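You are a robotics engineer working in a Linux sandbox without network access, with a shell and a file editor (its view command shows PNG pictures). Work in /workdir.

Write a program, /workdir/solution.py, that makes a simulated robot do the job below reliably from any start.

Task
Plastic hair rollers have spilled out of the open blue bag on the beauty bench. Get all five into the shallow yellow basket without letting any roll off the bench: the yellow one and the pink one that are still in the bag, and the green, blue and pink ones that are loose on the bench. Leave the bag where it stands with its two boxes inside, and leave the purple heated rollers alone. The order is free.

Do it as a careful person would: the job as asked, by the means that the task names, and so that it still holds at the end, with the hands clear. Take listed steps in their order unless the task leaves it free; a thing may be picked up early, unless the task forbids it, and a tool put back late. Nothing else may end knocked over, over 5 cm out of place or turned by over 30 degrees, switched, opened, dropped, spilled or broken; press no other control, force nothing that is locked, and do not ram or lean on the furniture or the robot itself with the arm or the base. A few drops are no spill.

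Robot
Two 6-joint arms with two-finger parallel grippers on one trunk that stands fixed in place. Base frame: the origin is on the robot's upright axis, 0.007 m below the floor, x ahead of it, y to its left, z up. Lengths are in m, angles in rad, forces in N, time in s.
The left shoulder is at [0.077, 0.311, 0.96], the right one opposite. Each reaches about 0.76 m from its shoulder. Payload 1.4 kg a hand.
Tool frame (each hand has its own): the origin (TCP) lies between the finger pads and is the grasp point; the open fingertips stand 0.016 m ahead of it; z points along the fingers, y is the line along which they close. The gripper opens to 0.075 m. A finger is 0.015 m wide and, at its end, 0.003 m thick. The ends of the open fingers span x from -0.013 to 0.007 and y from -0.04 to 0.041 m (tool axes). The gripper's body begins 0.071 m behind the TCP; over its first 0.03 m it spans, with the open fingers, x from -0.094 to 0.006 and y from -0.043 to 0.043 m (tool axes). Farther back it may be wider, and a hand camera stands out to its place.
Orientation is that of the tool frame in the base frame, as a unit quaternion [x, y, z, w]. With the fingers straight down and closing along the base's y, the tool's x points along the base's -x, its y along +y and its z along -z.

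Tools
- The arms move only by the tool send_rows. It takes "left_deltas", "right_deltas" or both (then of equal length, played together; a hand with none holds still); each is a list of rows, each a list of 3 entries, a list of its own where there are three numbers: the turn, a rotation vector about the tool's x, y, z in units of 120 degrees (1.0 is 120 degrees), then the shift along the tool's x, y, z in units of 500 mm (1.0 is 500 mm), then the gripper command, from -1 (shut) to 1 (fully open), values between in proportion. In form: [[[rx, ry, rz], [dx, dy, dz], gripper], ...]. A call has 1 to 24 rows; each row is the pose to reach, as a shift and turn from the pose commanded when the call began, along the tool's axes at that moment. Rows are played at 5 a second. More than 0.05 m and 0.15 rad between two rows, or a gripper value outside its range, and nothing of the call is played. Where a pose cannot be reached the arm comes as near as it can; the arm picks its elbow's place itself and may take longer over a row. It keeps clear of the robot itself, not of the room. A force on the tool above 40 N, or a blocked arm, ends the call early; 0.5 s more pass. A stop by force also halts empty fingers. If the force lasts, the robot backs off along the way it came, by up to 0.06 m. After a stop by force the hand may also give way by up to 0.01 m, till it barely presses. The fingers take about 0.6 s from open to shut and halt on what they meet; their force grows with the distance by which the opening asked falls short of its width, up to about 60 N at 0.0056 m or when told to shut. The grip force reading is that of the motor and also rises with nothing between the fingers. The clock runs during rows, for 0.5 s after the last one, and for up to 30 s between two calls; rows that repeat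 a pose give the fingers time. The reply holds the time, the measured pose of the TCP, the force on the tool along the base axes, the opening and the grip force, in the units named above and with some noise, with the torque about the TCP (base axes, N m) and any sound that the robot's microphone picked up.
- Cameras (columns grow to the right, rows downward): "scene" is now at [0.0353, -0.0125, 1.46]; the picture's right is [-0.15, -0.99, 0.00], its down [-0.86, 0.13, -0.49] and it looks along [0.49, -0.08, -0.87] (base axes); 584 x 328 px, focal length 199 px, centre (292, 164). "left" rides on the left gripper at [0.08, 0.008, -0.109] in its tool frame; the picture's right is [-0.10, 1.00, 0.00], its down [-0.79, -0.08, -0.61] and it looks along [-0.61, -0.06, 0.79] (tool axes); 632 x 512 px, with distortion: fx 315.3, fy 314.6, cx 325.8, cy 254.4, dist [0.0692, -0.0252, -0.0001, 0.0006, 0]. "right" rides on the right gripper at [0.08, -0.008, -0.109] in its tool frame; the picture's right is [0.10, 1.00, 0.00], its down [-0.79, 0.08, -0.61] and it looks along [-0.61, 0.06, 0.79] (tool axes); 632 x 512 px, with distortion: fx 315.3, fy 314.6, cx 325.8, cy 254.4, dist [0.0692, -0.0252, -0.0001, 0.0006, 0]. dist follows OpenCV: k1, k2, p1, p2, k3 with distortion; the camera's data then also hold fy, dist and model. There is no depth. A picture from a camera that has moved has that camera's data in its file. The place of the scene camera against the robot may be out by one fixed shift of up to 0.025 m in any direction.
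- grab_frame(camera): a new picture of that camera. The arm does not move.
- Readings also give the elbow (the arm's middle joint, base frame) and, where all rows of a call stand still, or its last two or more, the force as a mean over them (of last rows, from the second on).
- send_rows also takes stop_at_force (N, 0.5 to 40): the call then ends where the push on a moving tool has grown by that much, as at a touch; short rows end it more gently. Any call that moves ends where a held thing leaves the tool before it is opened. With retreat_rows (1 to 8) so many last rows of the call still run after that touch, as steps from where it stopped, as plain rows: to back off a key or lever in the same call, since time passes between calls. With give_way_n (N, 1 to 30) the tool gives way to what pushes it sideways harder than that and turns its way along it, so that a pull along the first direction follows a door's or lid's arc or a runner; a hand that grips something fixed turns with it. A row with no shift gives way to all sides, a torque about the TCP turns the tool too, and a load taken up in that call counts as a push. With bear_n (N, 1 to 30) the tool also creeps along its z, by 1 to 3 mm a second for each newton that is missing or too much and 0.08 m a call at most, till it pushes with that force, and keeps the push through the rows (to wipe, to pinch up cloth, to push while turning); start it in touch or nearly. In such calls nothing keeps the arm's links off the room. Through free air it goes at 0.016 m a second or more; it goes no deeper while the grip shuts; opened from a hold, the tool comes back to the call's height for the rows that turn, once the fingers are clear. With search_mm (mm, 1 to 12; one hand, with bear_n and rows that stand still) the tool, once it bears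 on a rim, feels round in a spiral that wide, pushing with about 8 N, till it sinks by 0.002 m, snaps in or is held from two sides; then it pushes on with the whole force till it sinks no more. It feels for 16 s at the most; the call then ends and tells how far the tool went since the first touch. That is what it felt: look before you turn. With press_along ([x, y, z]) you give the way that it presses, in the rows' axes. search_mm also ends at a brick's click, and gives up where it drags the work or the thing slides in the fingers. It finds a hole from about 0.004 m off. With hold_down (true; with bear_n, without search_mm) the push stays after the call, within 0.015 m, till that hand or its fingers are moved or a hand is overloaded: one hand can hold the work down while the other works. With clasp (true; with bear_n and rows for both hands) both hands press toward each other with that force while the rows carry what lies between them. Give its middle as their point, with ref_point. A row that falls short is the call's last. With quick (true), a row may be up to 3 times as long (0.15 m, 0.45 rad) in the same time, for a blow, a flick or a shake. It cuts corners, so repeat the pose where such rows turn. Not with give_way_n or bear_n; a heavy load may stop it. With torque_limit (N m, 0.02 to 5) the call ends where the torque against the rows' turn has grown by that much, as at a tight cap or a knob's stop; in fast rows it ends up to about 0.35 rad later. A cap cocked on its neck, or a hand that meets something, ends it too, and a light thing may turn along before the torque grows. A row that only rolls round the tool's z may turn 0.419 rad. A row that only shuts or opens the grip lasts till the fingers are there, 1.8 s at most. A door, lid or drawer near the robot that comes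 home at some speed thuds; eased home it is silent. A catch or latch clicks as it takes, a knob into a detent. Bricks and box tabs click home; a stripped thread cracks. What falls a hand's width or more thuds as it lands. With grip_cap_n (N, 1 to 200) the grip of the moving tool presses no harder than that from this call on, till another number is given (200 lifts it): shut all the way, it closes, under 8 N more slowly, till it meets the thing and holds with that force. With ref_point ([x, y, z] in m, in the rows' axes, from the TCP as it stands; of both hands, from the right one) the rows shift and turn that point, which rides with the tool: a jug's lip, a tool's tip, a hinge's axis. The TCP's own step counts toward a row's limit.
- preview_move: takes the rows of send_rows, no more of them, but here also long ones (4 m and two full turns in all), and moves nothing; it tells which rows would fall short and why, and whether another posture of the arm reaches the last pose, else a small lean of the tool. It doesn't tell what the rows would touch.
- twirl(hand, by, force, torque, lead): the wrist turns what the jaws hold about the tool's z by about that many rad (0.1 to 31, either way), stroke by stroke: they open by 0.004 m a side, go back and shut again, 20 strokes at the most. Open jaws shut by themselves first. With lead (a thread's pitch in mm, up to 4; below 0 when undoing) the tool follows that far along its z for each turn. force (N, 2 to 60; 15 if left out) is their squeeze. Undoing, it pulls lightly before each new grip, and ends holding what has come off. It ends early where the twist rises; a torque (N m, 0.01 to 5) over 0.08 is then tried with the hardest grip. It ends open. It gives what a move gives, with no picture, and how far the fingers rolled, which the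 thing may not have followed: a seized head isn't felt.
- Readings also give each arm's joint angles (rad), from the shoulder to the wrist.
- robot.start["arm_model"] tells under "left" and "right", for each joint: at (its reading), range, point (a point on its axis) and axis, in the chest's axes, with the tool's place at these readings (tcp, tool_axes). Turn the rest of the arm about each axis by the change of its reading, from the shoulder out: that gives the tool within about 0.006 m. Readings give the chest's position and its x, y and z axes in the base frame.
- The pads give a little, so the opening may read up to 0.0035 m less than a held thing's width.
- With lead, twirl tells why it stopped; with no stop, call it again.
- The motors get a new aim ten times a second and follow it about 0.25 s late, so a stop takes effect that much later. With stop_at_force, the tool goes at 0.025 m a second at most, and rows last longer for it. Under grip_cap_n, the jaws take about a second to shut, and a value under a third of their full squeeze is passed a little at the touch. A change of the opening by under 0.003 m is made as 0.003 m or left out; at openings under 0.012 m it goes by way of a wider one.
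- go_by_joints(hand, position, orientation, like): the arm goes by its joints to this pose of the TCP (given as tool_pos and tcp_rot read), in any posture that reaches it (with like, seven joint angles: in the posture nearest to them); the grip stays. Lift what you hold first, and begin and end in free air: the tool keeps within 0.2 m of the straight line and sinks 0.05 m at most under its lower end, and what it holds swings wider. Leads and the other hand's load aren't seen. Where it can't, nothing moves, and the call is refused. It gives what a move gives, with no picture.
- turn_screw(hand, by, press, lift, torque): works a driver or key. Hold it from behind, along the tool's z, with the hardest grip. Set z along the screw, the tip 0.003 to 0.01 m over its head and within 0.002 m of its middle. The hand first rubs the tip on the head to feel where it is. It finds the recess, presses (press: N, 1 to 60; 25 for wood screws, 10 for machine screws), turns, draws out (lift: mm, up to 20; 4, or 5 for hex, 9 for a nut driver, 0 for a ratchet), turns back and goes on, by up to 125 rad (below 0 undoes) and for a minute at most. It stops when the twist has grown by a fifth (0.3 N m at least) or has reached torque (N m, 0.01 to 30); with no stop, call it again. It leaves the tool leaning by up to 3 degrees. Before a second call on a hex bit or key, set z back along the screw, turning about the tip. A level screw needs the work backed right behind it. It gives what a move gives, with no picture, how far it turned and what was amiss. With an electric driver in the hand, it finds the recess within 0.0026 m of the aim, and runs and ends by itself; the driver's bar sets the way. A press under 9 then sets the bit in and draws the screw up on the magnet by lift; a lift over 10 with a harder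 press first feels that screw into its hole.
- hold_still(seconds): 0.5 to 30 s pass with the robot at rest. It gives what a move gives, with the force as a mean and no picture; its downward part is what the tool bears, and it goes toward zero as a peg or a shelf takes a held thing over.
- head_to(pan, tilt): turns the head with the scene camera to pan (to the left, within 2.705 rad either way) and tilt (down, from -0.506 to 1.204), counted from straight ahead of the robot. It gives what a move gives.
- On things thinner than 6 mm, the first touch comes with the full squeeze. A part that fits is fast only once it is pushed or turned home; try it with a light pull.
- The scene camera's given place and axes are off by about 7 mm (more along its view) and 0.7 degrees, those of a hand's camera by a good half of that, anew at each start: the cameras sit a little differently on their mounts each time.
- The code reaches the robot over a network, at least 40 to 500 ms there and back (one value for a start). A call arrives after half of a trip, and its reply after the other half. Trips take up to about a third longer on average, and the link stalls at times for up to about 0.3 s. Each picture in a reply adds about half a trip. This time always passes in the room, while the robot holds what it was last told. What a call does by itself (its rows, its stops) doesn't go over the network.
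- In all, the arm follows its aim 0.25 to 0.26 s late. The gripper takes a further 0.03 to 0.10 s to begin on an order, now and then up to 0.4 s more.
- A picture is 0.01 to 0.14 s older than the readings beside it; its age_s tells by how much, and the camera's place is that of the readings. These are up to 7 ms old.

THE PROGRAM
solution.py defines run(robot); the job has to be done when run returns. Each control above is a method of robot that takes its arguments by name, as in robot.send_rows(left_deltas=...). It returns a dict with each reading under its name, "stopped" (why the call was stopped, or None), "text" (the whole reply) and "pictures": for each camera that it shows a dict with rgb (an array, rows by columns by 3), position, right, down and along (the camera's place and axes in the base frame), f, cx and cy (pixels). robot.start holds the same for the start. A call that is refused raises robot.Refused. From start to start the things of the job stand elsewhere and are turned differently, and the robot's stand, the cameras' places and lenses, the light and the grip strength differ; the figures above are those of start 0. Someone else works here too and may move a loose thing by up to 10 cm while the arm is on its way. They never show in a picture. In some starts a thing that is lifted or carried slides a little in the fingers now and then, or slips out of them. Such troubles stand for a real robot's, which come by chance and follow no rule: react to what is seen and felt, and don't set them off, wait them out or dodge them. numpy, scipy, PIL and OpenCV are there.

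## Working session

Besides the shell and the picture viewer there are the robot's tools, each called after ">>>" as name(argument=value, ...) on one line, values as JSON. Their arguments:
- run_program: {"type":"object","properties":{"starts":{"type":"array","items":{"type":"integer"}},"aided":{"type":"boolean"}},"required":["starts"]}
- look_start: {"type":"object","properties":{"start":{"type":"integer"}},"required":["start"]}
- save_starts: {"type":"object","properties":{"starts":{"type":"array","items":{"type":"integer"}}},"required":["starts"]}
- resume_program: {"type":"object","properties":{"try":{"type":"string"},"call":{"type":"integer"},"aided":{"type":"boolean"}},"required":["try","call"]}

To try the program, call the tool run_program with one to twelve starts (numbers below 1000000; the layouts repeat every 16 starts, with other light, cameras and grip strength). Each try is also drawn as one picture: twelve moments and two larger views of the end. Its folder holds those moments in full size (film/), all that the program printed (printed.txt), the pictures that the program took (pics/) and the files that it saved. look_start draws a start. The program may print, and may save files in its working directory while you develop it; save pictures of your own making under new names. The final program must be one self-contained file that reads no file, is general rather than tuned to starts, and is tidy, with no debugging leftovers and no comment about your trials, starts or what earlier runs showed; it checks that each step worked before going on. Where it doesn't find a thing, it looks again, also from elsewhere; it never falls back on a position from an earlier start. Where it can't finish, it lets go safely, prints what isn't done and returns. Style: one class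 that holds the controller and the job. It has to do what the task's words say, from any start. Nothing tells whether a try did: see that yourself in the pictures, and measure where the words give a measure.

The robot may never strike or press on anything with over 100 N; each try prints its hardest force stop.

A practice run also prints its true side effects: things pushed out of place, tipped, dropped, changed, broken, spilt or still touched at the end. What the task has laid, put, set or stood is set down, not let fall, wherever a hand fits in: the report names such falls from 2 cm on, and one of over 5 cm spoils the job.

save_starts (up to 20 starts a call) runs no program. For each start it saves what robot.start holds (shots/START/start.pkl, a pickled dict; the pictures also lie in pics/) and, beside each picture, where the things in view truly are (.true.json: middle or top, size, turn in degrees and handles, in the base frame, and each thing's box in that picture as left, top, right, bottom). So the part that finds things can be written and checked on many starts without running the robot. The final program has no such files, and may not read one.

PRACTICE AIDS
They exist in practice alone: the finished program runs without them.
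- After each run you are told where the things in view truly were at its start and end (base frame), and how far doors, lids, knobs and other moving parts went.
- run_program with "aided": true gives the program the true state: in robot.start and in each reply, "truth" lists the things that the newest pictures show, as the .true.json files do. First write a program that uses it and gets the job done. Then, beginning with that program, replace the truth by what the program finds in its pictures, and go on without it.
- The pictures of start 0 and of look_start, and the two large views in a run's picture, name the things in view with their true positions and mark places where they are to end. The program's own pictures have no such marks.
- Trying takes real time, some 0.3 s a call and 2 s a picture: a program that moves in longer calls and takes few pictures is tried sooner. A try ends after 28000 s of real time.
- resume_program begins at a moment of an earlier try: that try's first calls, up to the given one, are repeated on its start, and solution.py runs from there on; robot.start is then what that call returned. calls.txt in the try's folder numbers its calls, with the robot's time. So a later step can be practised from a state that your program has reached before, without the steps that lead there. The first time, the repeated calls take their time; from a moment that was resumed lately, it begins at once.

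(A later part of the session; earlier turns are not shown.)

```bash
cd /workdir && wc -l core.py dev/debug.py && sed -n 1,420p core.py
```

```text
 1126 core.py
   97 dev/debug.py
 1223 total
"""Puts the five plastic hair rollers into the yellow basket.

The rollers, the basket and the bag are found by fitting their outlines to coloured areas of the
pictures. A Kalman filter joins these fits and so also learns the height of the bench and the errors
of the head camera and of both arms. Grasps, spots in the basket and the ways between them are chosen
by the clearance of a model of the hand. Places are in the base frame, with z counted from the bench top.
"""
from itertools import product
from types import SimpleNamespace as Record

import cv2
import numpy as np
from scipy.spatial import cKDTree
from scipy.spatial.transform import Rotation

UP = np.array([0.0, 0.0, 1.0])
DEG = np.pi / 180
JOINTS = [0, 1, 3, 4, 5, 6]
# How far friction makes each joint trail its command.
TRAIL = np.array([0.002, 0.011, 0.006, 0.005, 0.002, 0.002])
FULL_OPEN = 0.075
GRIP_N = 15
GRIP_HEIGHT = 0.014
RADIUS, HALF = 0.016, 0.03
BASKET_FLOOR = 0.004
STAND_OFF = 0.065
HOVER = 0.075
ATTEMPTS = 8
SPOT_XS, SPOT_YS = np.linspace(-0.072, 0.072, 11), np.linspace(-0.037, 0.037, 7)
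HEAD_POSES = [(0.0, 0.92), (0.25, 0.85), (-0.25, 1.0)]
# Half length, half width, corner radius and height of the rim.
BASKET = (0.1095, 0.0746, 0.02, 0.05)
BAG = (0.135, 0.075, 0.04, 0.0724)
# Hue from, hue to, saturation from, saturation to.
COLOURS = {
    "pink": [(335, 370, 0.24, 0.62)],
    "green": [(75, 140, 0.28, 1.0)],
    "blue": [(185, 220, 0.22, 1.0)],
    "yellow": [(36, 56, 0.52, 0.775), (31, 36, 0.63, 0.76)],
    "basket": [(31, 50, 0.68, 1.0)],
    "bag": [(220, 245, 0.36, 1.0)],
    "boxes": [(100, 160, 0.3, 1.0)],
    "handle": [(215, 290, 0.08, 0.36)],
    "bench": [(24, 46, 0.15, 0.5)],
}
# Cross sections of a finger from its tip back: tool z, least tool x, thickness.
FINGER = np.array([[0.016, -0.008, 0.003], [-0.006, -0.027, 0.008], [-0.031, -0.050, 0.016],
                   [-0.048, -0.072, 0.023], [-0.060, -0.095, 0.027], [-0.085, -0.095, 0.027]])


def turn(vector):
    return Rotation.from_rotvec(vector).as_matrix()


def turn_of(matrix):
    return Rotation.from_matrix(matrix).as_rotvec()


def length(vectors):
    return np.sqrt(np.sum(np.square(vectors), axis=-1))


def unit(vectors):
    return vectors / (length(vectors)[..., None] + 1e-12)


def grid(*axes):
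    return np.stack(np.meshgrid(*axes, indexing="ij"), -1).reshape(-1, len(axes))


def attitude(heading, tilt):
    """Tool axes with level jaws, the fingers tilted from straight down toward the heading."""
    angles = np.stack(np.broadcast_arrays(heading, np.pi - tilt), -1)
    return Rotation.from_euler("ZY", angles).as_matrix()


def ring(half_x, half_y, corner, z, count=32):
    a = (np.arange(count) + 0.5) * 2 * np.pi / count
    return np.c_[np.sign(np.cos(a)) * (half_x - corner) + corner * np.cos(a),
                 np.sign(np.sin(a)) * (half_y - corner) + corner * np.sin(a), np.full(count, z)]


def rim(half_x, half_y, corner, z):
    """A rounded rectangle with points along its straight sides too."""
    along = np.linspace(-0.8, 0.8, 7)
    return np.r_[ring(half_x, half_y, corner, z, 24), grid(along * (half_x - corner), [-half_y, half_y], [z]),
                 grid([-half_x, half_x], along * (half_y - corner), [z])]


def corner_distance(a, b):
    """Signed distance to the region where both a and b are negative."""
    return np.hypot(np.maximum(a, 0), np.maximum(b, 0)) + np.minimum(np.maximum(a, b), 0)


def outside(vessel, points):
    """Level distance by which points lie outside the rim of the basket or bag."""
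    half_x, half_y, corner, _ = vessel.size
    local = np.abs((points - vessel.centre) @ vessel.axes)
    return corner_distance(local[..., 0] - half_x + corner, local[..., 1] - half_y + corner) - corner


def project(view, points):
    x = (points - view.eye) @ view.axes.T
    x = x[..., :2] / np.maximum(x[..., 2:], 0.01)
    r2 = np.minimum(np.sum(x * x, -1, keepdims=True), 2.5)
    return x * (1 + view.dist[0] * r2 + view.dist[1] * r2 * r2) * view.focal + view.middle


def in_front(view, points):
    return points[unit(points - view.eye) @ view.axes[2] > 0.25]


def sample(image, pixels, border=0):
    """Image values at an array of pixels, rows by columns by 2."""
    parts = np.array_split(pixels.astype(np.float32), 1 + len(pixels) // 30000)
    return np.concatenate([cv2.remap(image, p, None, cv2.INTER_LINEAR, borderValue=border) for p in parts])


def fill_hull(image, pixels):
    cv2.fillConvexPoly(image, cv2.convexHull(np.round(pixels).astype(np.int32)), 1)
    return image


class RollerJob:
    def __init__(self, robot):
        self.robot = robot
        self.reading = robot.start
        self.state, self.cov = np.zeros(0), np.zeros((0, 0))
        self.bench = self.add_state([0.03])
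        self.state[self.bench] = 0.78
        self.head = self.add_state([0.012] * 3 + [0.012] * 3)
        self.arms = [self.make_arm("left", 1), self.make_arm("right", -1)]
        self.basket = self.make_thing("basket", "basket", size=BASKET,
                                      shape=np.r_[rim(*BASKET), rim(0.1064, 0.071, 0.017, 0.001)])
        self.bag = self.make_thing("bag", "bag", size=BAG, shape=np.r_[rim(*BAG), rim(0.133, 0.073, 0.039, 0.003)])
        tube = np.vstack([ring(r, r, r, end * z) for r, z in ((0.0157, 0.0285), (0.0138, 0.0304)) for end in (-1, 1)])
        self.rollers = [
            self.make_thing(f"{colour} roller from the {origin}", colour, shape=tube, origin=origin,
                            fell=False, attempts=0, lookalikes=[])
            for colour, origin in (("pink", "bag"), ("yellow", "bag"),
                                   ("green", "bench"), ("blue", "bench"), ("pink", "bench"))]
        t = np.linspace(0, np.pi, 60)
        tall = np.c_[0.034 * np.cos(t) + 0.055 * (1 - 2 * t / np.pi), np.full(60, -0.0295), 0.065 + 0.12 * np.sin(t)]
        short = np.c_[0.054 * np.cos(t), np.full(60, 0.05), 0.065 + 0.084 * np.sin(t)]
        self.handles = [(cKDTree(tall), 0.0145), (cKDTree(short), 0.012)]
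        self.clutter = None

    def add_state(self, sigmas):
        index = len(self.state) + np.arange(len(sigmas))
        self.state = np.r_[self.state, np.zeros(len(sigmas))]
        self.cov = np.pad(self.cov, (0, len(sigmas)))
        self.cov[index, index] = np.square(sigmas)
        return index

    def make_thing(self, name, colour, size=None, **more):
        return Record(name=name, colour=colour, size=size, centre=None, axes=None, last=None, seen=False,
                      index=self.add_state([1.0] * 6), **more)

    def make_arm(self, name, sign):
        model = {key: np.array(value) for key, value in self.reading["arm_model"][name].items()}
        chest = np.array(self.reading["chest position"])
        arm = Record(name=name, sign=sign, at=model["at"][JOINTS], limits=model["range"][JOINTS],
                     points=model["point"][JOINTS] + chest, hinges=unit(model["axis"][JOINTS]),
                     tcp=model["tcp"] + chest, tool=model["tool_axes"].T,
                     shift=self.add_state([0.006] * 3), play=self.add_state(np.array([1.5, 1.5, 1.5, 3, 2, 3]) * DEG),
                     lead=np.zeros(6), opening=FULL_OPEN, held=None, parked=False, surveyed=False, lens_error=None)
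        tcp, _, joints, _ = self.forward(arm, [0, 0, 0, 0, np.pi / 2, 0])
        arm.base = np.r_[joints[0, :2], joints[1, 2]]
        arm.links = np.diff(joints[:5], axis=0)
        arm.hand = np.array([tcp[0] - joints[5, 0], 0, tcp[2] - joints[4, 2]])
        place, axes = self.read_pose(arm)
        picture = self.reading["pictures"][name]
        arm.lens = (picture["position"] - place) @ axes
        arm.lens_axes = np.array([picture["right"], picture["down"], picture["along"]]) @ axes
        return arm

    # Kinematics

    @staticmethod
    def forward(arm, angles):
        """Tool place and axes, and the joints' points and axes, at these joint angles."""
        axes, shift, points, hinges = np.eye(3), np.zeros(3), [], []
        for point, hinge, step in zip(arm.points, arm.hinges, turn(arm.hinges * (angles - arm.at)[:, None])):
            points.append(axes @ point + shift)
            hinges.append(axes @ hinge)
            shift, axes = shift + axes @ (point - step @ point), axes @ step
        return axes @ arm.tcp + shift, axes @ arm.tool, np.array(points), np.array(hinges)

    def inverse(self, arm, places, axes):
        """Joint readings at which the tool truly has these poses, and the spare length of the arm."""
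        wrist = places + self.state[self.bench] * UP - self.state[arm.shift] - axes @ arm.hand - arm.base
        swing = np.arctan2(wrist[:, 1], wrist[:, 0])
        local = turn(-swing[:, None] * UP) @ axes
        pitch = np.arctan2(local[:, 0, 2], local[:, 2, 2]) % (2 * np.pi)
        yaw, roll = -np.arcsin(local[:, 1, 2].clip(-1, 1)), np.arctan2(local[:, 1, 0], local[:, 1, 1])
        out = length(wrist[:, :2]) - arm.links[0, 0] - arm.links[3, 2] * np.sin(pitch)
        up = wrist[:, 2] - arm.links[3, 2] * np.cos(pitch)
        upper, fore = length(arm.links[1:3])
        bend = np.arccos(((out ** 2 + up ** 2 - upper ** 2 - fore ** 2) / (2 * upper * fore)).clip(-1, 1))
        shoulder = np.arctan2(out, up) - np.arctan2(fore * np.sin(bend), upper + fore * np.cos(bend))
        elbow = bend + np.arctan2(-arm.links[2, 0], arm.links[2, 2])
        angles = np.c_[-arm.sign * swing, shoulder, elbow, pitch - shoulder - elbow,
                       np.pi / 2 - arm.sign * yaw, -arm.sign * roll]
        return angles - self.state[arm.play], upper + fore - np.hypot(out, up)

    def reaches(self, arm, places, axes, margin=1.0):
        angles, spare = self.inverse(arm, places, axes)
        slack = np.minimum(angles - arm.limits[:, 0], arm.limits[:, 1] - angles).min(1)
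        return (slack > 0.06 * margin) & (spare > 0.012 * margin)

    def joint_angles(self, arm):
        return np.array(self.reading[arm.name + "_joint angles"])[JOINTS]

    def read_pose(self, arm):
        return (np.array(self.reading[arm.name + "_tool_pos"]),
                Rotation.from_quat(self.reading[arm.name + "_tcp_rot"]).as_matrix())

    def pose(self, arm, read=None):
        """Where the tool truly is, by the errors learnt so far."""
        place, axes = read or self.read_pose(arm)
        angles = self.joint_angles(arm)
        told, true = self.forward(arm, angles), self.forward(arm, angles + self.state[arm.play])
        return (place + true[0] - told[0] + self.state[arm.shift] - self.state[self.bench] * UP,
                turn(turn_of(true[1] @ told[1].T @ axes)))

    def width(self, arm):
        return self.reading[arm.name + "_width"]

    # Pictures

    def take_view(self, arm=None):
        """A new picture of a hand's camera, or of the head's, with its colour masks."""
        camera = arm.name if arm else "scene"
        view = self.make_view(self.robot.grab_frame(camera=camera)["pictures"][camera], arm)
        if arm and arm.lens_error is None:
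            self.find_fingertips(view)
        self.find_colours(view)
        view.covered = np.zeros(view.rgb.shape[:2], np.float32)
        if arm:
            for finger in self.finger_sections(self.width(arm), FINGER[:, 0], 2):
                for k in range(len(FINGER) - 1):
                    fill_hull(view.covered, project(view, finger[k:k + 2].reshape(-1, 3) @ view.tool.T + view.tcp))
            body = grid([-0.095, 0.006], [-0.05, 0.05], [-0.062, -0.14])
            fill_hull(view.covered, project(view, body @ view.tool.T + view.tcp))
            view.covered = cv2.dilate(view.covered, np.ones((7, 7)))
        return view

    def make_view(self, picture, arm):
        view = Record(arm=arm, told_eye=np.array(picture["position"]),
                      told_axes=np.array([picture["right"], picture["down"], picture["along"]]),
                      focal=np.array([picture["f"], picture.get("fy", picture["f"])]),
                      middle=np.array([picture["cx"], picture["cy"]]), dist=picture.get("dist", (0, 0)),
                      rgb=cv2.GaussianBlur(picture["rgb"].astype(np.float32) / 255, (0, 0), 0.9 if arm else 0.5))
        self.place_view(view)
        return view

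    def place_view(self, view):
        """Gives the view the camera's true place and axes, by the errors learnt so far."""
        arm = view.arm
        if arm:
            axes = view.told_axes.T @ arm.lens_axes
            view.tcp, view.tool = self.pose(arm, (view.told_eye - axes @ arm.lens, axes))
            view.eye = view.tcp + view.tool @ (arm.lens + (0 if arm.lens_error is None else arm.lens_error))
            view.axes = arm.lens_axes @ view.tool.T
        else:
            view.eye = view.told_eye + self.state[self.head[:3]] - self.state[self.bench] * UP
            view.axes = view.told_axes @ turn(self.state[self.head[3:]]).T

    def find_fingertips(self, view):
        """Learns from the fingertips in the picture how the camera sits on its mount."""
        side = self.width(view.arm) / 2 + 0.0025
        tips = np.array([[0.005, -side, 0.016], [0.005, side, 0.016]]) @ view.tool.T + view.tcp
        grey = np.median(view.rgb[450:500, 200:450], axis=(0, 1)) + 1e-3
        _, saturation, value = cv2.split(cv2.cvtColor(view.rgb * (grey[1] / grey), cv2.COLOR_RGB2HSV))
        dark = cv2.morphologyEx(np.uint8((saturation < 0.17) & (value < 0.42)), cv2.MORPH_OPEN, np.ones((3, 3)))
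        expected, found = project(view, tips), []
        for left, top in expected.astype(int) - (45, 22):
            count, labels, stats, _ = cv2.connectedComponentsWithStats(dark[top:top + 100, left:left + 90])
            if count < 2:
                return
            rows, columns = np.nonzero(labels == 1 + stats[1:, cv2.CC_STAT_AREA].argmax())
            found.append([left + columns[rows < rows.min() + 6].mean(), top + rows.min()])
        slope = np.stack([(project(view, tips - 1e-4 * axis) - expected).ravel() / 1e-4 for axis in view.tool.T], 1)
        miss = (found - expected).ravel()
        error = np.linalg.lstsq(slope, miss, rcond=None)[0]
        if length(slope @ error - miss) < 4 and length(error) < 0.014:
            view.arm.lens_error = error
            self.place_view(view)

    @staticmethod
    def find_colours(view):
        """Balances the picture on the beige bench top and makes a mask for each colour."""
        top = grid(np.arange(0.4, 0.8, 0.01), np.arange(-0.7, 0.7, 0.01), [0.0])
        pixels = sample(view.rgb, project(view, top[None]))[0] + 1e-3
        ratio = pixels / pixels[:, 1:2]
        beige = (np.abs(ratio - [1.2, 1, 0.8]) < [0.22, 1, 0.2]).all(1) & (pixels[:, 1] > 0.3)
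        if beige.sum() > 30:
            gain = [1.17, 1, 0.78] / np.median(ratio[beige], 0) * 0.5 / np.median(pixels[beige, 1])
            view.rgb = view.rgb * np.float32(gain)
        hue, saturation, value = cv2.split(cv2.cvtColor(view.rgb, cv2.COLOR_RGB2HSV))
        view.masks = {}
        for name, ranges in COLOURS.items():
            within = np.any([((hue - low) % 360 < high - low) & (saturation > pale) & (saturation <= deep)
                             for low, high, pale, deep in ranges], 0)
            view.masks[name] = np.float32(within & (value > (0.26 if name == "bench" else 0.08)))

    def hidden(self, view, points, but=None):
        """Which points (rows by columns by 3) are out of the picture or behind the hand or a wall."""
        hidden = sample(view.covered, project(view, points), 1) > 0.5
        rays = view.eye - points
        for vessel in self.known([self.basket, self.bag], but):
            share = ((vessel.size[3] - points[..., 2:]) / np.maximum(rays[..., 2:], 1e-6)).clip(0, 1)
            inside = np.array([outside(vessel, points + part * share * rays) < 0 for part in (0, 0.5, 1)])
            hidden |= inside.any(0) & ~inside.all(0)
        return hidden

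    def behind_rollers(self, view, points, but):
        toward_eye, behind = unit(view.eye - points), np.zeros(len(points), bool)
        for roller in self.known(self.rollers, but):
            balls = (roller.centre + np.outer([-0.018, 0, 0.018], roller.axes[:, 2]))[:, None] - points
            behind |= np.any((np.sum(balls * toward_eye, -1) > 0) & (length(np.cross(balls, toward_eye)) < 0.018), 0)
        return behind

    def coloured_share(self, view, thing):
        """How much of the place where the thing is believed to be shows its colour."""
        if self.share_in_view(view, thing) == 0:
            return 0.0
        points = in_front(view, thing.shape @ thing.axes.T + thing.centre)
        area = fill_hull(np.zeros_like(view.covered), project(view, points))
        area *= 1 - view.covered
        return np.vdot(area, view.masks[thing.colour]) / max(area.sum(), 1)

    # Fitting outlines

    @staticmethod
    def outline(view, points, count=120):
        """Evenly spaced points on the outline of a convex body, and its outward normals in the picture."""
        pixels = project(view, points)
        hull = cv2.convexHull(pixels.astype(np.float32), returnPoints=False)[:, 0]
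        hull = np.r_[hull, hull[0]]
        inside = pixels[hull].clip(-view.middle, 3 * view.middle)
        run = np.r_[0, np.cumsum(length(np.diff(inside, axis=0)) + 1e-9)]
        here, ahead = (np.stack([np.interp((np.arange(count) + lead) / count * run[-1], run, points[hull, k])
                                 for k in range(3)], -1) for lead in (0.5, 0.6))
        along = unit(project(view, ahead) - project(view, here))
        return here, np.c_[along[:, 1], -along[:, 0]]

    @staticmethod
    def edges(view, pixels, normals, colour, reach):
        """How far along each normal the colour ends, and whether it clearly does."""
        steps = np.arange(-reach - 4, reach + 4.1, 0.5)
        lines = pixels[:, None] + normals[:, None] * steps[:, None]
        drop = cv2.filter2D(sample(view.masks[colour], lines), -1, np.r_[np.ones(6), 0, -np.ones(6)][None] / 6)
        rows = np.arange(len(pixels))
        best = np.argmax((drop - 0.3 * np.abs(steps) / reach)[:, 8:-8], 1) + 8
        around = lines[rows[:, None], best[:, None] + np.arange(-6, 7)]
        rgb = sample(view.rgb, around)
        own, change = unit(rgb[:, 0]), rgb[:, -1] - rgb[:, 0]
        change -= 0.92 * own * np.sum(change * own, 1, keepdims=True)  # mere shading is no edge
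        weight = np.sum(np.diff(rgb, axis=1) * change[:, None], -1).clip(1e-9) ** 2
        offsets = steps[best] + weight @ (np.arange(12) / 2 - 2.75) / weight.sum(1)
        return offsets, (drop[rows, best] > 0.55) & (sample(view.covered, around, 1).max(1) < 0.5)

    def fit(self, view, thing, centre, axes, spread):
        """Moves a thing's outline, from a guess with this covariance, onto the edges of its colour."""
        prior, change = np.linalg.inv(spread), np.zeros(6)
        blur = np.sqrt(np.trace(spread[:3, :3])) * view.focal[0] / length(centre - view.eye)
        widest = np.clip(blur, 4, 30 if view.arm else 6)
        for reach in np.round(np.geomspace(widest, 3 if view.arm else 2, 7)):
            middle = centre + change[:3]
            body = in_front(view, thing.shape @ (turn(change[3:]) @ axes).T + middle)
            if len(body) < 8:
                return Record(seen=0.0, quality=0.0)
            points, normals = self.outline(view, body)
            pixels = project(view, points)
            offsets, clear = self.edges(view, pixels, normals, thing.colour, reach)
            seen = sample(view.covered, (pixels + 3 * normals)[None], 1)[0] < 0.5
            seen &= ~(self.behind_rollers(view, points, thing) | self.hidden(view, points[None], thing)[0])
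            moves = list(np.eye(3)) + [np.cross(axis, points - middle) for axis in np.eye(3)]
            slope = np.stack([np.sum((project(view, points + 1e-5 * m) - pixels) * normals, 1) for m in moves], 1) / 1e-5
            step, scale = np.zeros(6), max(reach / 3, 0.8)
            for _ in range(4):
                weight = (clear & seen) / (1 + ((offsets - slope @ step) / scale) ** 2) ** 2 / min(2 * scale, 4) ** 2
                information = slope.T @ (slope * weight[:, None])
                step = np.linalg.solve(information + prior, slope.T @ (weight * offsets) - prior @ change)
            change += step
        agree = clear & seen & (np.abs(offsets - slope @ step) < (1.6 if view.arm else 1.0))
        return Record(centre=centre + change[:3], axes=turn(change[3:]) @ axes, information=information,
                      seen=seen.mean(), quality=agree.mean() / max(seen.mean(), 0.12 if thing.size else 0.3))

    # The filter

    def sensitivity(self, view, thing):
        """How the pose in which the view shows the thing depends on the state."""
        matrix = np.zeros((6, len(self.state)))
        matrix[:, thing.index] = np.eye(6)
        matrix[2, self.bench] = 1
        if view.arm:
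            _, _, pivots, hinges = self.forward(view.arm, self.joint_angles(view.arm) + self.state[view.arm.play])
            pivots, shift, turns = pivots - self.state[self.bench] * UP, view.arm.shift, view.arm.play
        else:
            pivots, hinges, shift, turns = view.eye, np.eye(3), self.head[:3], self.head[3:]
        matrix[:3, shift] = -np.eye(3)
        matrix[:, turns] = -np.c_[np.cross(hinges, thing.centre - pivots), hinges].T
        return matrix

    def absorb(self, view, thing, fit):
        """Takes a fit into the filter; False where it doesn't agree with what is known."""
        matrix = self.sensitivity(view, thing)
        miss = np.r_[fit.centre - thing.centre, turn_of(fit.axes @ thing.axes.T)]
        ray = np.r_[fit.centre - view.eye, 0, 0, 0]
        size_error = 0.5 * length(ray) / view.focal[0] / np.ptp(thing.shape[:, 1])
        noise = (3 * np.linalg.inv(fit.information + np.eye(6)) + np.outer(ray, ray) * size_error ** 2
                 + np.diag([0.0005] * 3 + [0.004 + size_error] * 3) ** 2) / fit.seen
        trust = np.linalg.inv(matrix @ self.cov @ matrix.T + noise)
        if miss @ trust @ miss > 30:
            return False
        gain = self.cov @ matrix.T @ trust
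        change = gain @ miss
        self.state += change
```

```bash
cd /workdir && sed -n 420,820p core.py
```

```text
        self.state += change
        self.cov -= gain @ matrix @ self.cov
        self.cov = (self.cov + self.cov.T) / 2
        for other in self.known(self.rollers + [self.basket, self.bag]):
            other.centre = other.centre + change[other.index[:3]]
            other.axes = turn(change[other.index[3:]]) @ other.axes
        self.place_view(view)
        thing.seen = True
        return True

    def assume(self, thing, centre, axes, sigmas):
        """Forgets where the thing was and gives it this pose."""
        thing.centre, thing.axes = centre, axes
        self.cov[thing.index] = 0
        self.cov[:, thing.index] = 0
        self.cov[thing.index, thing.index] = np.square(sigmas)

    @staticmethod
    def forget(thing):
        if thing.centre is not None:
            thing.last, thing.centre = thing.centre, None

    @staticmethod
    def known(things, but=None):
        return [thing for thing in things if thing.centre is not None and thing is not but]

    # Finding things

    def confirm(self, view, thing):
        """Whether the view shows the thing where it is believed to be; if so, learns from it."""
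        if thing.centre is None or self.share_in_view(view, thing) < 0.1:
            return False
        matrix = self.sensitivity(view, thing)
        spread = 4 * matrix @ self.cov @ matrix.T + np.diag([0.003] * 3 + [0.02] * 3) ** 2
        fit = self.fit(view, thing, thing.centre, thing.axes, spread)
        return fit.quality > 0.55 and self.absorb(view, thing, fit)

    @staticmethod
    def share_in_view(view, thing):
        points = in_front(view, thing.shape @ thing.axes.T + thing.centre)
        if len(points) == 0:
            return 0.0
        return np.sum(1 - sample(view.covered, project(view, points[None]), 1)) / len(thing.shape)

    def seek_vessel(self, view, vessel, quality):
        """Looks for the basket or the bag near its last place or, without one, round its largest patch of colour."""
        mask = view.masks[vessel.colour]
        around = vessel.centre
        if around is None:
            cells = grid(np.arange(0.25, 0.85, 0.01), np.arange(-0.7, 0.7, 0.01), [0.04]).reshape(60, 140, 3)
            amount = cv2.GaussianBlur(sample(mask, project(view, cells)), (0, 0), 7, borderType=cv2.BORDER_CONSTANT)
            around = cells.reshape(-1, 3)[amount.argmax()]
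        neutral = view.covered + sum(view.masks[name] for name in ("pink", "green", "blue", "boxes", "handle"))
        worth = cv2.resize(np.where(mask > 0, 1, np.minimum(neutral, 1) - 1), None, fx=0.25, fy=0.25,
                           interpolation=cv2.INTER_AREA)
        steps = np.arange(-0.12, 0.121, 0.02)
        centres = around * [1, 1, 0] + grid(steps, steps, [0.0])
        guesses = []
        for axes in turn(np.arange(0, 180, 15)[:, None] * DEG * UP):
            corners = (project(view, centres[:, None] + vessel.shape[::2] @ axes.T) - 1.5) / 4
            scores = [np.vdot(worth, fill_hull(np.zeros_like(worth), c)) for c in corners]
            guesses.append((max(scores), centres[np.argmax(scores)], axes))
        lean = 0.05 if view.arm else 0.015
        spread = np.diag([0.03, 0.03, 0.03, lean, lean, 0.2]) ** 2
        fit = max((self.fit(view, vessel, centre, axes, spread)
                   for _, centre, axes in sorted(guesses, key=lambda guess: -guess[0])[:3]),
                  key=lambda f: f.quality * f.seen)
        if fit.quality < quality or fit.seen < 0.6:
            return False
        yaw = np.arctan2(fit.axes[1, 0], fit.axes[0, 0])
        if vessel is self.bag:
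            tall = self.handles[0][0].data
            shown = [sample(view.masks["handle"], project(view, (tall * flip @ fit.axes.T + fit.centre)[None])).mean()
                     for flip in ([1, 1, 1], [-1, -1, 1])]
            reverse = shown[1] > shown[0]
        else:
            reverse = vessel.centre is not None and fit.axes[:, 0] @ vessel.axes[:, 0] < 0
        if reverse:
            yaw, fit.axes = yaw + np.pi, fit.axes * [-1, -1, 1]
        contents = [(roller, (roller.centre - vessel.centre) @ vessel.axes, vessel.axes.T @ roller.axes)
                    for roller in self.known(self.rollers) if outside(vessel, roller.centre) < 0]
        self.assume(vessel, fit.centre * [1, 1, 0], turn(yaw * UP), [0.1, 0.1, 0.0005, 0.002, 0.002, 0.3])
        found = self.absorb(view, vessel, fit)
        for roller, centre, axes in contents:
            self.assume(roller, vessel.centre + vessel.axes @ centre, vessel.axes @ axes, [0.008] * 3 + [0.05] * 3)
        return found

    def roller_scores(self, view, colour, centres, along):
        """For each guess of a roller: the share of its inside that has the colour, less that of its surround."""
        ray = unit(centres - view.eye)
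        across = unit(np.cross(along, ray))
        depth, foreshortening = np.cross(ray, across), np.abs(np.sum(along * ray, 1, keepdims=True))
        a = (np.arange(8) + 0.5) * np.pi / 4
        sideways, endways = np.r_[np.cos(a), 1, 1, 1, -1, -1, -1], np.r_[np.sin(a), np.zeros(6)]
        spine = centres[:, None] + along[:, None] * HALF * np.r_[np.sign(np.sin(a)), [-0.6, 0, 0.6] * 2][:, None]
        core, skin, surround = (spine + across[:, None] * ((RADIUS + grow) * sideways)[:, None]
                                + depth[:, None] * ((RADIUS * foreshortening + grow) * endways)[..., None]
                                for grow in (-0.012, -0.005, 0.007))
        inside = np.concatenate([core, skin], 1)
        shown = ~self.hidden(view, inside)
        mask = view.masks[colour]
        return (np.sum(sample(mask, project(view, inside)) * shown, 1) / np.maximum(shown.sum(1), 14)
                - sample(mask, project(view, surround)).mean(1))

    def roller_guesses(self, view, roller, cells):
        """The best few resting poses of a roller over these cells of the bench: score, centre, axis."""
        in_bag, in_basket = outside(self.bag, cells), outside(self.basket, cells)
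        feet = [cells[(in_bag > 0.008) & (in_basket > 0.008)], cells[in_basket < -0.012] + BASKET_FLOOR * UP]
        feet += [cells[in_bag < -0.012] + height * UP for height in (0.076, 0.01)]
        habit = 0.05 if view.arm or roller.fell else 0.3  # the head's picture is too coarse to tell poses well apart
        bonus = np.repeat([0, 0, 0, -habit], [len(f) for f in feet])
        feet, guesses = np.vstack(feet), []
        nearby = cv2.dilate(view.masks[roller.colour], np.ones((5, 5)))
        taken = [other.centre for other in self.known(self.rollers, but=roller) if other.colour == roller.colour]
        for axis in [UP] + [np.array([np.cos(a), np.sin(a), 0]) for a in np.arange(0, 180, 20) * DEG]:
            centres = feet + UP * (HALF if axis[2] else RADIUS)
            likely = sample(nearby, project(view, (centres + (0.022 if axis[2] else 0.008) * UP)[:, None]))[:, 0] > 0.5
            for place in taken + roller.lookalikes:
                likely &= length(np.cross(unit(centres - view.eye), place - view.eye)) > 0.018
            if likely.any():
                centres = centres[likely]
                scores = self.roller_scores(view, roller.colour, centres, np.tile(axis, (len(centres), 1)))
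                scores = np.where(scores > 0.42, scores + bonus[likely] + habit * axis[2], -1)
                for _ in range(2):
                    best = centres[scores.argmax()]
                    guesses.append((scores.max(), best, axis))
                    scores[length(centres - best) < 0.03] = -1
        return sorted((guess for guess in guesses if guess[0] > 0), key=lambda guess: -guess[0])[:5]

    def seek_roller(self, view, roller, around=None, radius=0.14, evidence=0.3):
        """Looks for a roller, standing or lying, round a place or on the whole bench."""
        cells = grid(np.arange(0.24, 0.88, 0.004), np.arange(-0.8, 0.8, 0.004), [0.0])
        if around is not None:
            cells = cells[length((cells - around)[:, :2]) < radius]
        finds = []
        for score, centre, axis in self.roller_guesses(view, roller, cells):
            axes = turn(np.cross(UP, axis) * np.pi / 2)
            lean = 0.15 if view.arm else 0.03
            spread = np.diag([0.008, 0.008, 0.015 if view.arm else 0.003, lean, lean, 0.25]) ** 2
            fit = self.fit(view, roller, centre, axes, spread)
            if fit.quality > 0.6 and fit.quality * fit.seen > evidence:
                finds.append((score + fit.quality, centre[2], fit))
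        for _, height, fit in sorted(finds, key=lambda find: -find[0])[:1]:
            axis = fit.axes[:, 2]
            resting = UP if axis[2] > 0.7 else unit(axis * [1, 1, 0])
            propped = resting @ axis < np.cos(12 * DEG)
            unsure = propped or outside(self.bag, fit.centre) < 0 or abs(fit.centre[2] - height) > 0.01
            lean = 0.3 if propped else 0.015
            self.assume(roller, np.r_[fit.centre[:2], height], turn(np.cross(axis, resting)) @ fit.axes,
                        [0.05, 0.05, 0.015 if unsure else 0.001, lean, lean, 0.3])
            self.absorb(view, roller, fit)
        return bool(finds)

    def map_clutter(self, view):
        """Notes whatever else stands on the bench, as columns up to where the bench shows behind them."""
        other = 1 - view.masks["bench"]
        for thing in self.known(self.rollers + [self.basket, self.bag]):
            outline = fill_hull(np.zeros_like(other), project(view, thing.shape @ thing.axes.T + thing.centre))
            other *= 1 - cv2.dilate(outline, np.ones((5, 5)))
        other *= 1 - cv2.dilate(view.masks["handle"], np.ones((5, 5)))
        heights = np.arange(0.004, 0.13, 0.008)
        columns = grid(np.arange(0.25, 0.95, 0.006), np.arange(-0.7, 0.7, 0.006), heights).reshape(-1, len(heights), 3)
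        filled = np.cumprod(sample(other, project(view, columns)) > 0.5, axis=1) > 0
        self.clutter = cKDTree(columns[filled])

    def look_over_bench(self, pan, tilt):
        """Finds the things with the head's camera, both arms out of its way."""
        for arm in reversed(self.arms):
            self.park(arm)
        turned = length(np.subtract(self.reading["head pan, tilt"], (pan, tilt)))
        if turned > 0.02:
            self.reading = self.robot.head_to(pan=pan, tilt=tilt)
            self.cov[self.head, self.head] += (0.015 * turned) ** 2
        view = self.take_view()
        for vessel in (self.basket, self.bag):
            if not self.confirm(view, vessel):
                self.seek_vessel(view, vessel, 0.7 if vessel.seen else 0.55)
            if not vessel.seen:
                return False
        for roller in [r for r in self.rollers if not self.confirm(view, r)]:
            if self.in_basket(roller):
                continue
            self.forget(roller)
            near = self.bag.centre if roller.last is None and roller.origin == "bag" else roller.last
            if near is None or not self.seek_roller(view, roller, near, 0.16):
                self.seek_roller(view, roller, evidence=0.3 if near is None else 0.6)
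        self.map_clutter(view)
        return True

    def look(self, arm, target):
        """Updates all that a hand's camera shows; target.seen then tells whether the target was among it."""
        view = self.take_view(arm)
        if arm.held:
            self.check_hold(view)
        target.seen = False
        things = [target] + self.known([self.basket, self.bag] + self.rollers, but=target)
        missed = [thing for thing in things if not self.confirm(view, thing)]
        for thing in missed:
            if self.confirm(view, thing):
                continue
            if thing.size:
                if thing is target or self.share_in_view(view, thing) > 0.9:
                    self.seek_vessel(view, thing, 0.6 if thing is target else 0.72)
            else:
                self.seek_roller(view, thing, thing.centre, evidence=0.4 if thing is target else 0.7)
        return view

    def check_hold(self, view):
        """Measures how the roller sits in the fingers, and masks it out of the view."""
        held = view.arm.held
        unmoved, slid = (self.fit(view, held.roller, view.tcp + view.tool @ held.centre, view.tool @ held.axes,
                                  np.kron(np.eye(2), view.tool) @ np.diag(sigmas) ** 2 @ np.kron(np.eye(2), view.tool.T))
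                         for sigmas in ([0.002] * 3 + [0.04] * 3, [0.01, 0.0015, 0.01, 0.04, 0.35, 0.04]))
        fit = slid if slid.quality > unmoved.quality + 0.2 else unmoved
        if fit.quality > 0.6:
            held.centre, held.axes = (fit.centre - view.tcp) @ view.tool, view.tool.T @ fit.axes
        points = (1.15 * held.roller.shape @ held.axes.T + held.centre) @ view.tool.T + view.tcp
        fill_hull(view.covered, project(view, points))

    # Clearance

    @staticmethod
    def finger_sections(opening, depths, count):
        """Points on both fingers in the tool frame: finger by depth by point by 3."""
        least, thick = (np.interp(-depths, -FINGER[:, 0], FINGER[:, k])[:, None] for k in (1, 2))
        share, face = grid(np.linspace(0, 1, count), [0, 1]).T
        x, y = 0.006 + (least - 0.006) * share, opening / 2 + thick * face
        return np.array([np.stack(np.broadcast_arrays(x, side * y, depths[:, None]), -1) for side in (-1, 1)])

    def hand_balls(self, arm, opening):
        """The hand as balls in the tool frame: x, y, z, radius."""
        depths = np.array([0.016, 0.008, 0.0, -0.01, -0.02, -0.032, -0.046, -0.06, -0.085])
        fingers = self.finger_sections(opening, depths, 3).reshape(-1, 3)
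        body = grid([-0.08, -0.044, -0.008], [-0.028, 0, 0.028], [-0.08], [0.016])
        wrist = grid([-0.044], [0], [-0.12, -0.16, -0.2], [0.032])
        stick = grid([0.0, 0.02, 0.04, 0.06], [arm.lens[1]], [-0.116], [0.008])
        camera = np.r_[arm.lens - 0.011 * arm.lens_axes[2], 0.019]
        return np.vstack([np.pad(fingers, ((0, 0), (0, 1))), body, wrist, stick, camera])

    def distance(self, points, but=None):
        """Distance from points to the basket's wall, the bag and the rollers, up to 0.06 m."""
        flat = points.reshape(-1, 3)
        gap = corner_distance(np.abs(outside(self.basket, flat) + 0.003) - 0.003, flat[:, 2] - BASKET[3]).clip(None, 0.06)
        near = np.nonzero(length(flat - self.bag.centre - 0.07 * UP) < 0.22)[0]
        gap[near] = np.minimum(gap[near], corner_distance(outside(self.bag, flat[near]), flat[near, 2] - 0.08))
        for arch, thickness in self.handles:
            reach = arch.query((flat[near] - self.bag.centre) @ self.bag.axes, distance_upper_bound=0.072)[0]
            gap[near] = np.minimum(gap[near], reach - thickness)
        for roller in self.known(self.rollers, but=but):
            near = np.nonzero(length(flat - roller.centre) < 0.09)[0]
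            local = (flat[near] - roller.centre) @ roller.axes
            gap[near] = np.minimum(gap[near], corner_distance(length(local[:, :2]) - RADIUS, np.abs(local[:, 2]) - HALF))
        return gap.reshape(points.shape[:-1])

    def clearance(self, arm, places, axes, opening, but=None, held=None):
        """Least room round the hand, and what it holds, in each pose."""
        balls = self.hand_balls(arm, opening)
        points = places[:, None] + balls[:, :3] @ axes.transpose(0, 2, 1)
        gap = np.minimum(self.distance(points, but), points[..., 2] + 0.01 * (balls[:, 2] > 0)) - balls[:, 3]
        loose = self.clutter.query(points, distance_upper_bound=0.06)[0] - balls[:, 3]
        room = np.minimum(gap.min(1), 0.006 + 0.6 * loose.min(1).clip(0))  # the clutter is only roughly known
        if held:
            skin = np.vstack([ring(RADIUS, RADIUS, RADIUS, z, 8) for z in (-HALF, 0, HALF)]) @ held.axes.T + held.centre
            room = np.minimum(room, self.distance(places[:, None] + skin @ axes.transpose(0, 2, 1), but).min(1))
        return room

    # Planning

    @staticmethod
    def stand_off(axes, height=STAND_OFF):
        """The shift from a grasp back to where the hand looks at it."""
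        back = 0.35 * UP - axes[..., 2]
        return back * height / back[..., 2:]

    @staticmethod
    def bearing(arm, places):
        return np.arctan2(places[..., 1] - arm.base[1], places[..., 0] - arm.base[0])

    @staticmethod
    def tightness(room):
        return (np.maximum(0.016 - room, 0) / 0.004) ** 2

    def plan_grasps(self, arm, roller):
        """The best grasp of this arm for each tilt, best first."""
        axis = roller.axes[:, 2] * np.copysign(1, roller.axes[2, 2])
        bearing = self.bearing(arm, roller.centre)
        if axis[2] > 0.9:
            heading, tilt, opening, deep, high = grid(bearing + np.arange(-72, 73, 12) * DEG, np.arange(10, 67, 4) * DEG,
                                                      [0.064, 0.054], [0.002, -0.004], [0, 0.006]).T
            ahead = np.c_[np.cos(heading), np.sin(heading), 0 * heading]
            places = roller.centre + np.outer(GRIP_HEIGHT + high, axis) + deep[:, None] * ahead
            span = np.full(len(tilt), 2 * RADIUS)
            cost = ((tilt - 34 * DEG) / 0.35) ** 2 + 150 * (0.064 - opening) - 250 * deep + 400 * high
        else:
            quarter, skew, tilt, along, extra = grid(np.arange(4), np.array([-10, 0, 10]) * DEG, np.arange(-18, 51, 4) * DEG,
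                                                     [-0.014, 0, 0.014], [0.028, 0.014]).T
            heading = np.arctan2(axis[1], axis[0]) + quarter * np.pi / 2 + skew
            by_ends = quarter % 2
            span = np.where(by_ends, 2 * HALF, 2 * RADIUS)
            opening = np.minimum(span + extra, FULL_OPEN)
            places = roller.centre + (along * (1 - by_ends))[:, None] * axis + 0.006 * UP
            cost = ((tilt - 18 * DEG) / 0.35) ** 2 + (skew / 0.12) ** 2 + 5 * by_ends + 80 * np.abs(along) + 150 * (0.028 - extra)
        cost += 4 * (1 - np.cos(heading - bearing))
        axes = attitude(heading, tilt)
        back = self.stand_off(axes)
        able = np.all([self.reaches(arm, places + shift, axes) for shift in (0, back, 0.02 * UP)], 0)
        room = np.full(len(cost), -1.0)
        for width in np.unique(opening[able]):
            k = able & (opening == width)
            room[k] = np.min([self.clearance(arm, places[k] + share * back[k], axes[k], width, but=roller)
                              for share in (0, 0.3, 0.65, 1)], 0)
        cost += self.tightness(room)
        best = {}
        for k in np.argsort(cost):
            if room[k] > 0.001 and tilt[k] not in best:
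                best[tilt[k]] = Record(arm=arm, roller=roller, offset=places[k] - roller.centre, axes=axes[k], tilt=tilt[k],
                                       opening=opening[k], span=span[k], cost=cost[k], room=room[k])
        return list(best.values())

    def room_to_set_down(self, arm, held, places, axes):
        return np.min([self.clearance(arm, places + rise * UP, axes, held.span + 0.016, held.roller, held)
                       for rise in (0, 0.03)], 0)

    @staticmethod
    def resting_place(held, foot, axes):
        """Where the hand, with these axes, has to be for the held roller to rest on the given point."""
        upright = np.abs(axes[..., 2, :] @ held.axes[:, 2]).clip(0, 1)[..., None]
        return foot + UP * (HALF * upright + RADIUS * np.sqrt(1 - upright ** 2)) - axes @ held.centre

    def spot_options(self, arm, held, tilt):
        """The poses of the hand, at this tilt, that set the held roller down on a spot of the basket."""
        local = grid(SPOT_XS, SPOT_YS, [BASKET_FLOOR])
        feet = self.basket.centre + local @ self.basket.axes.T
        spot, swivel = grid(np.arange(len(feet)), np.arange(-45, 46, 15)).T
        axes = attitude(self.bearing(arm, feet[spot]) + swivel * DEG, tilt)
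        places = self.resting_place(held, feet[spot], axes)
        able = self.reaches(arm, places, axes) & self.reaches(arm, places + HOVER * UP, axes)
        if not able.any():
            return None
        spot, swivel, places, axes = spot[able], swivel[able], places[able], axes[able]
        room = self.room_to_set_down(arm, held, places, axes)
        return Record(feet=feet, spot=spot, local=local[spot], places=places, axes=axes, room=room,
                      cost=self.tightness(room) + 3 * (1 - np.cos(swivel * DEG)))

    def likely_hold(self, roller):
        """The arm, hold and tilt with which a waiting roller will probably be carried."""
        arm = min(self.arms, key=lambda a: length(a.base - roller.centre))
        tilts = np.arange(34, 63, 4) * DEG
        axes = attitude(self.bearing(arm, roller.centre), tilts)
        k = np.argmax(self.reaches(arm, np.tile(roller.centre, (len(tilts), 1)), axes))
        return arm, Record(roller=roller, centre=-GRIP_HEIGHT * axes[k, 2], axes=axes[k].T, span=2 * RADIUS), tilts[k]

    def burdens(self):
        """For each spot of the basket: how cramped a roller on it leaves those that are still to come."""
        total, load = np.zeros(1), np.zeros((1, len(SPOT_XS) * len(SPOT_YS)))
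        for roller in reversed(self.waiting()):
            arm, held, tilt = self.likely_hold(roller)
            options = self.spot_options(arm, held, tilt)
            if options is None:
                continue
            balls = np.r_[self.hand_balls(arm, held.span + 0.016), [[*held.centre, RADIUS]]]
            above = options.places[0, 2] + balls[:, :3] @ options.axes[0, 2] - 2 * HALF - BASKET_FLOOR
            low = above - balls[:, 3] < 0.02
            points = options.places[:, None, :2] + balls[low, :3] @ options.axes[:, :2].transpose(0, 2, 1)
            level = length(points[:, None] - options.feet[:, None, :2]) - RADIUS
            beside = self.tightness(np.min(corner_distance(level, above[low]) - balls[low, 3], -1))
            cost = total[:, None] + options.cost + load[:, options.spot]
            blocked = 1 - np.exp(-load / 4) @ np.exp(-beside / 4).T / load.shape[1]
            plan, pose = np.unravel_index(np.argsort(cost + 6 * blocked, axis=None)[:3000], cost.shape)
            total, load = cost[plan, pose], load[plan] + beside[pose]
        return np.min(total[:, None] + load, 0)

    def choose_spot(self, arm):
        """A spot for the held roller, which should stand or lie there as flat as there is room for."""
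        burdens = self.burdens()
        burdens = np.minimum(burdens - burdens.min(), 12)
        tilts = np.arange(-10, 69, 2) * DEG
        lean = np.arccos(np.abs(attitude(0, tilts)[:, 2] @ arm.held.axes[:, 2]).clip(0, 1))
        wobble = np.minimum(np.minimum(lean, np.pi / 2 - lean) / (4 * DEG), 4) ** 2
        best, least, tried = None, np.inf, []
        for k in np.argsort(wobble):
            if wobble[k] + 1 < least and all(abs(k - j) > 2 for j in tried):
                tried.append(k)
                options = self.spot_options(arm, arm.held, tilts[k])
                if options is None:
                    continue
                cost = np.where(options.room > 0, wobble[k] + options.cost + burdens[options.spot], np.inf)
                if cost.min() < least:
                    least, j = cost.min(), cost.argmin()
                    best = Record(local=options.local[j], axes=options.axes[j], room=options.room[j])
        return best

    def choose_grasp(self, roller):
        """The best grasp, of either arm, from which the roller can also be set down in the basket."""
        grasps = [grasp for arm in self.arms for grasp in self.plan_grasps(arm, roller)]
        for grasp in grasps:
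            grasp.cost += 30 * length(roller.centre[:2] - grasp.arm.base[:2]) ** 2
        best, least = None, np.inf
        for grasp in sorted(grasps, key=lambda g: g.cost):
            if grasp.cost + 1 < least:
                held = Record(roller=roller, centre=-grasp.offset @ grasp.axes, axes=grasp.axes.T @ roller.axes,
```

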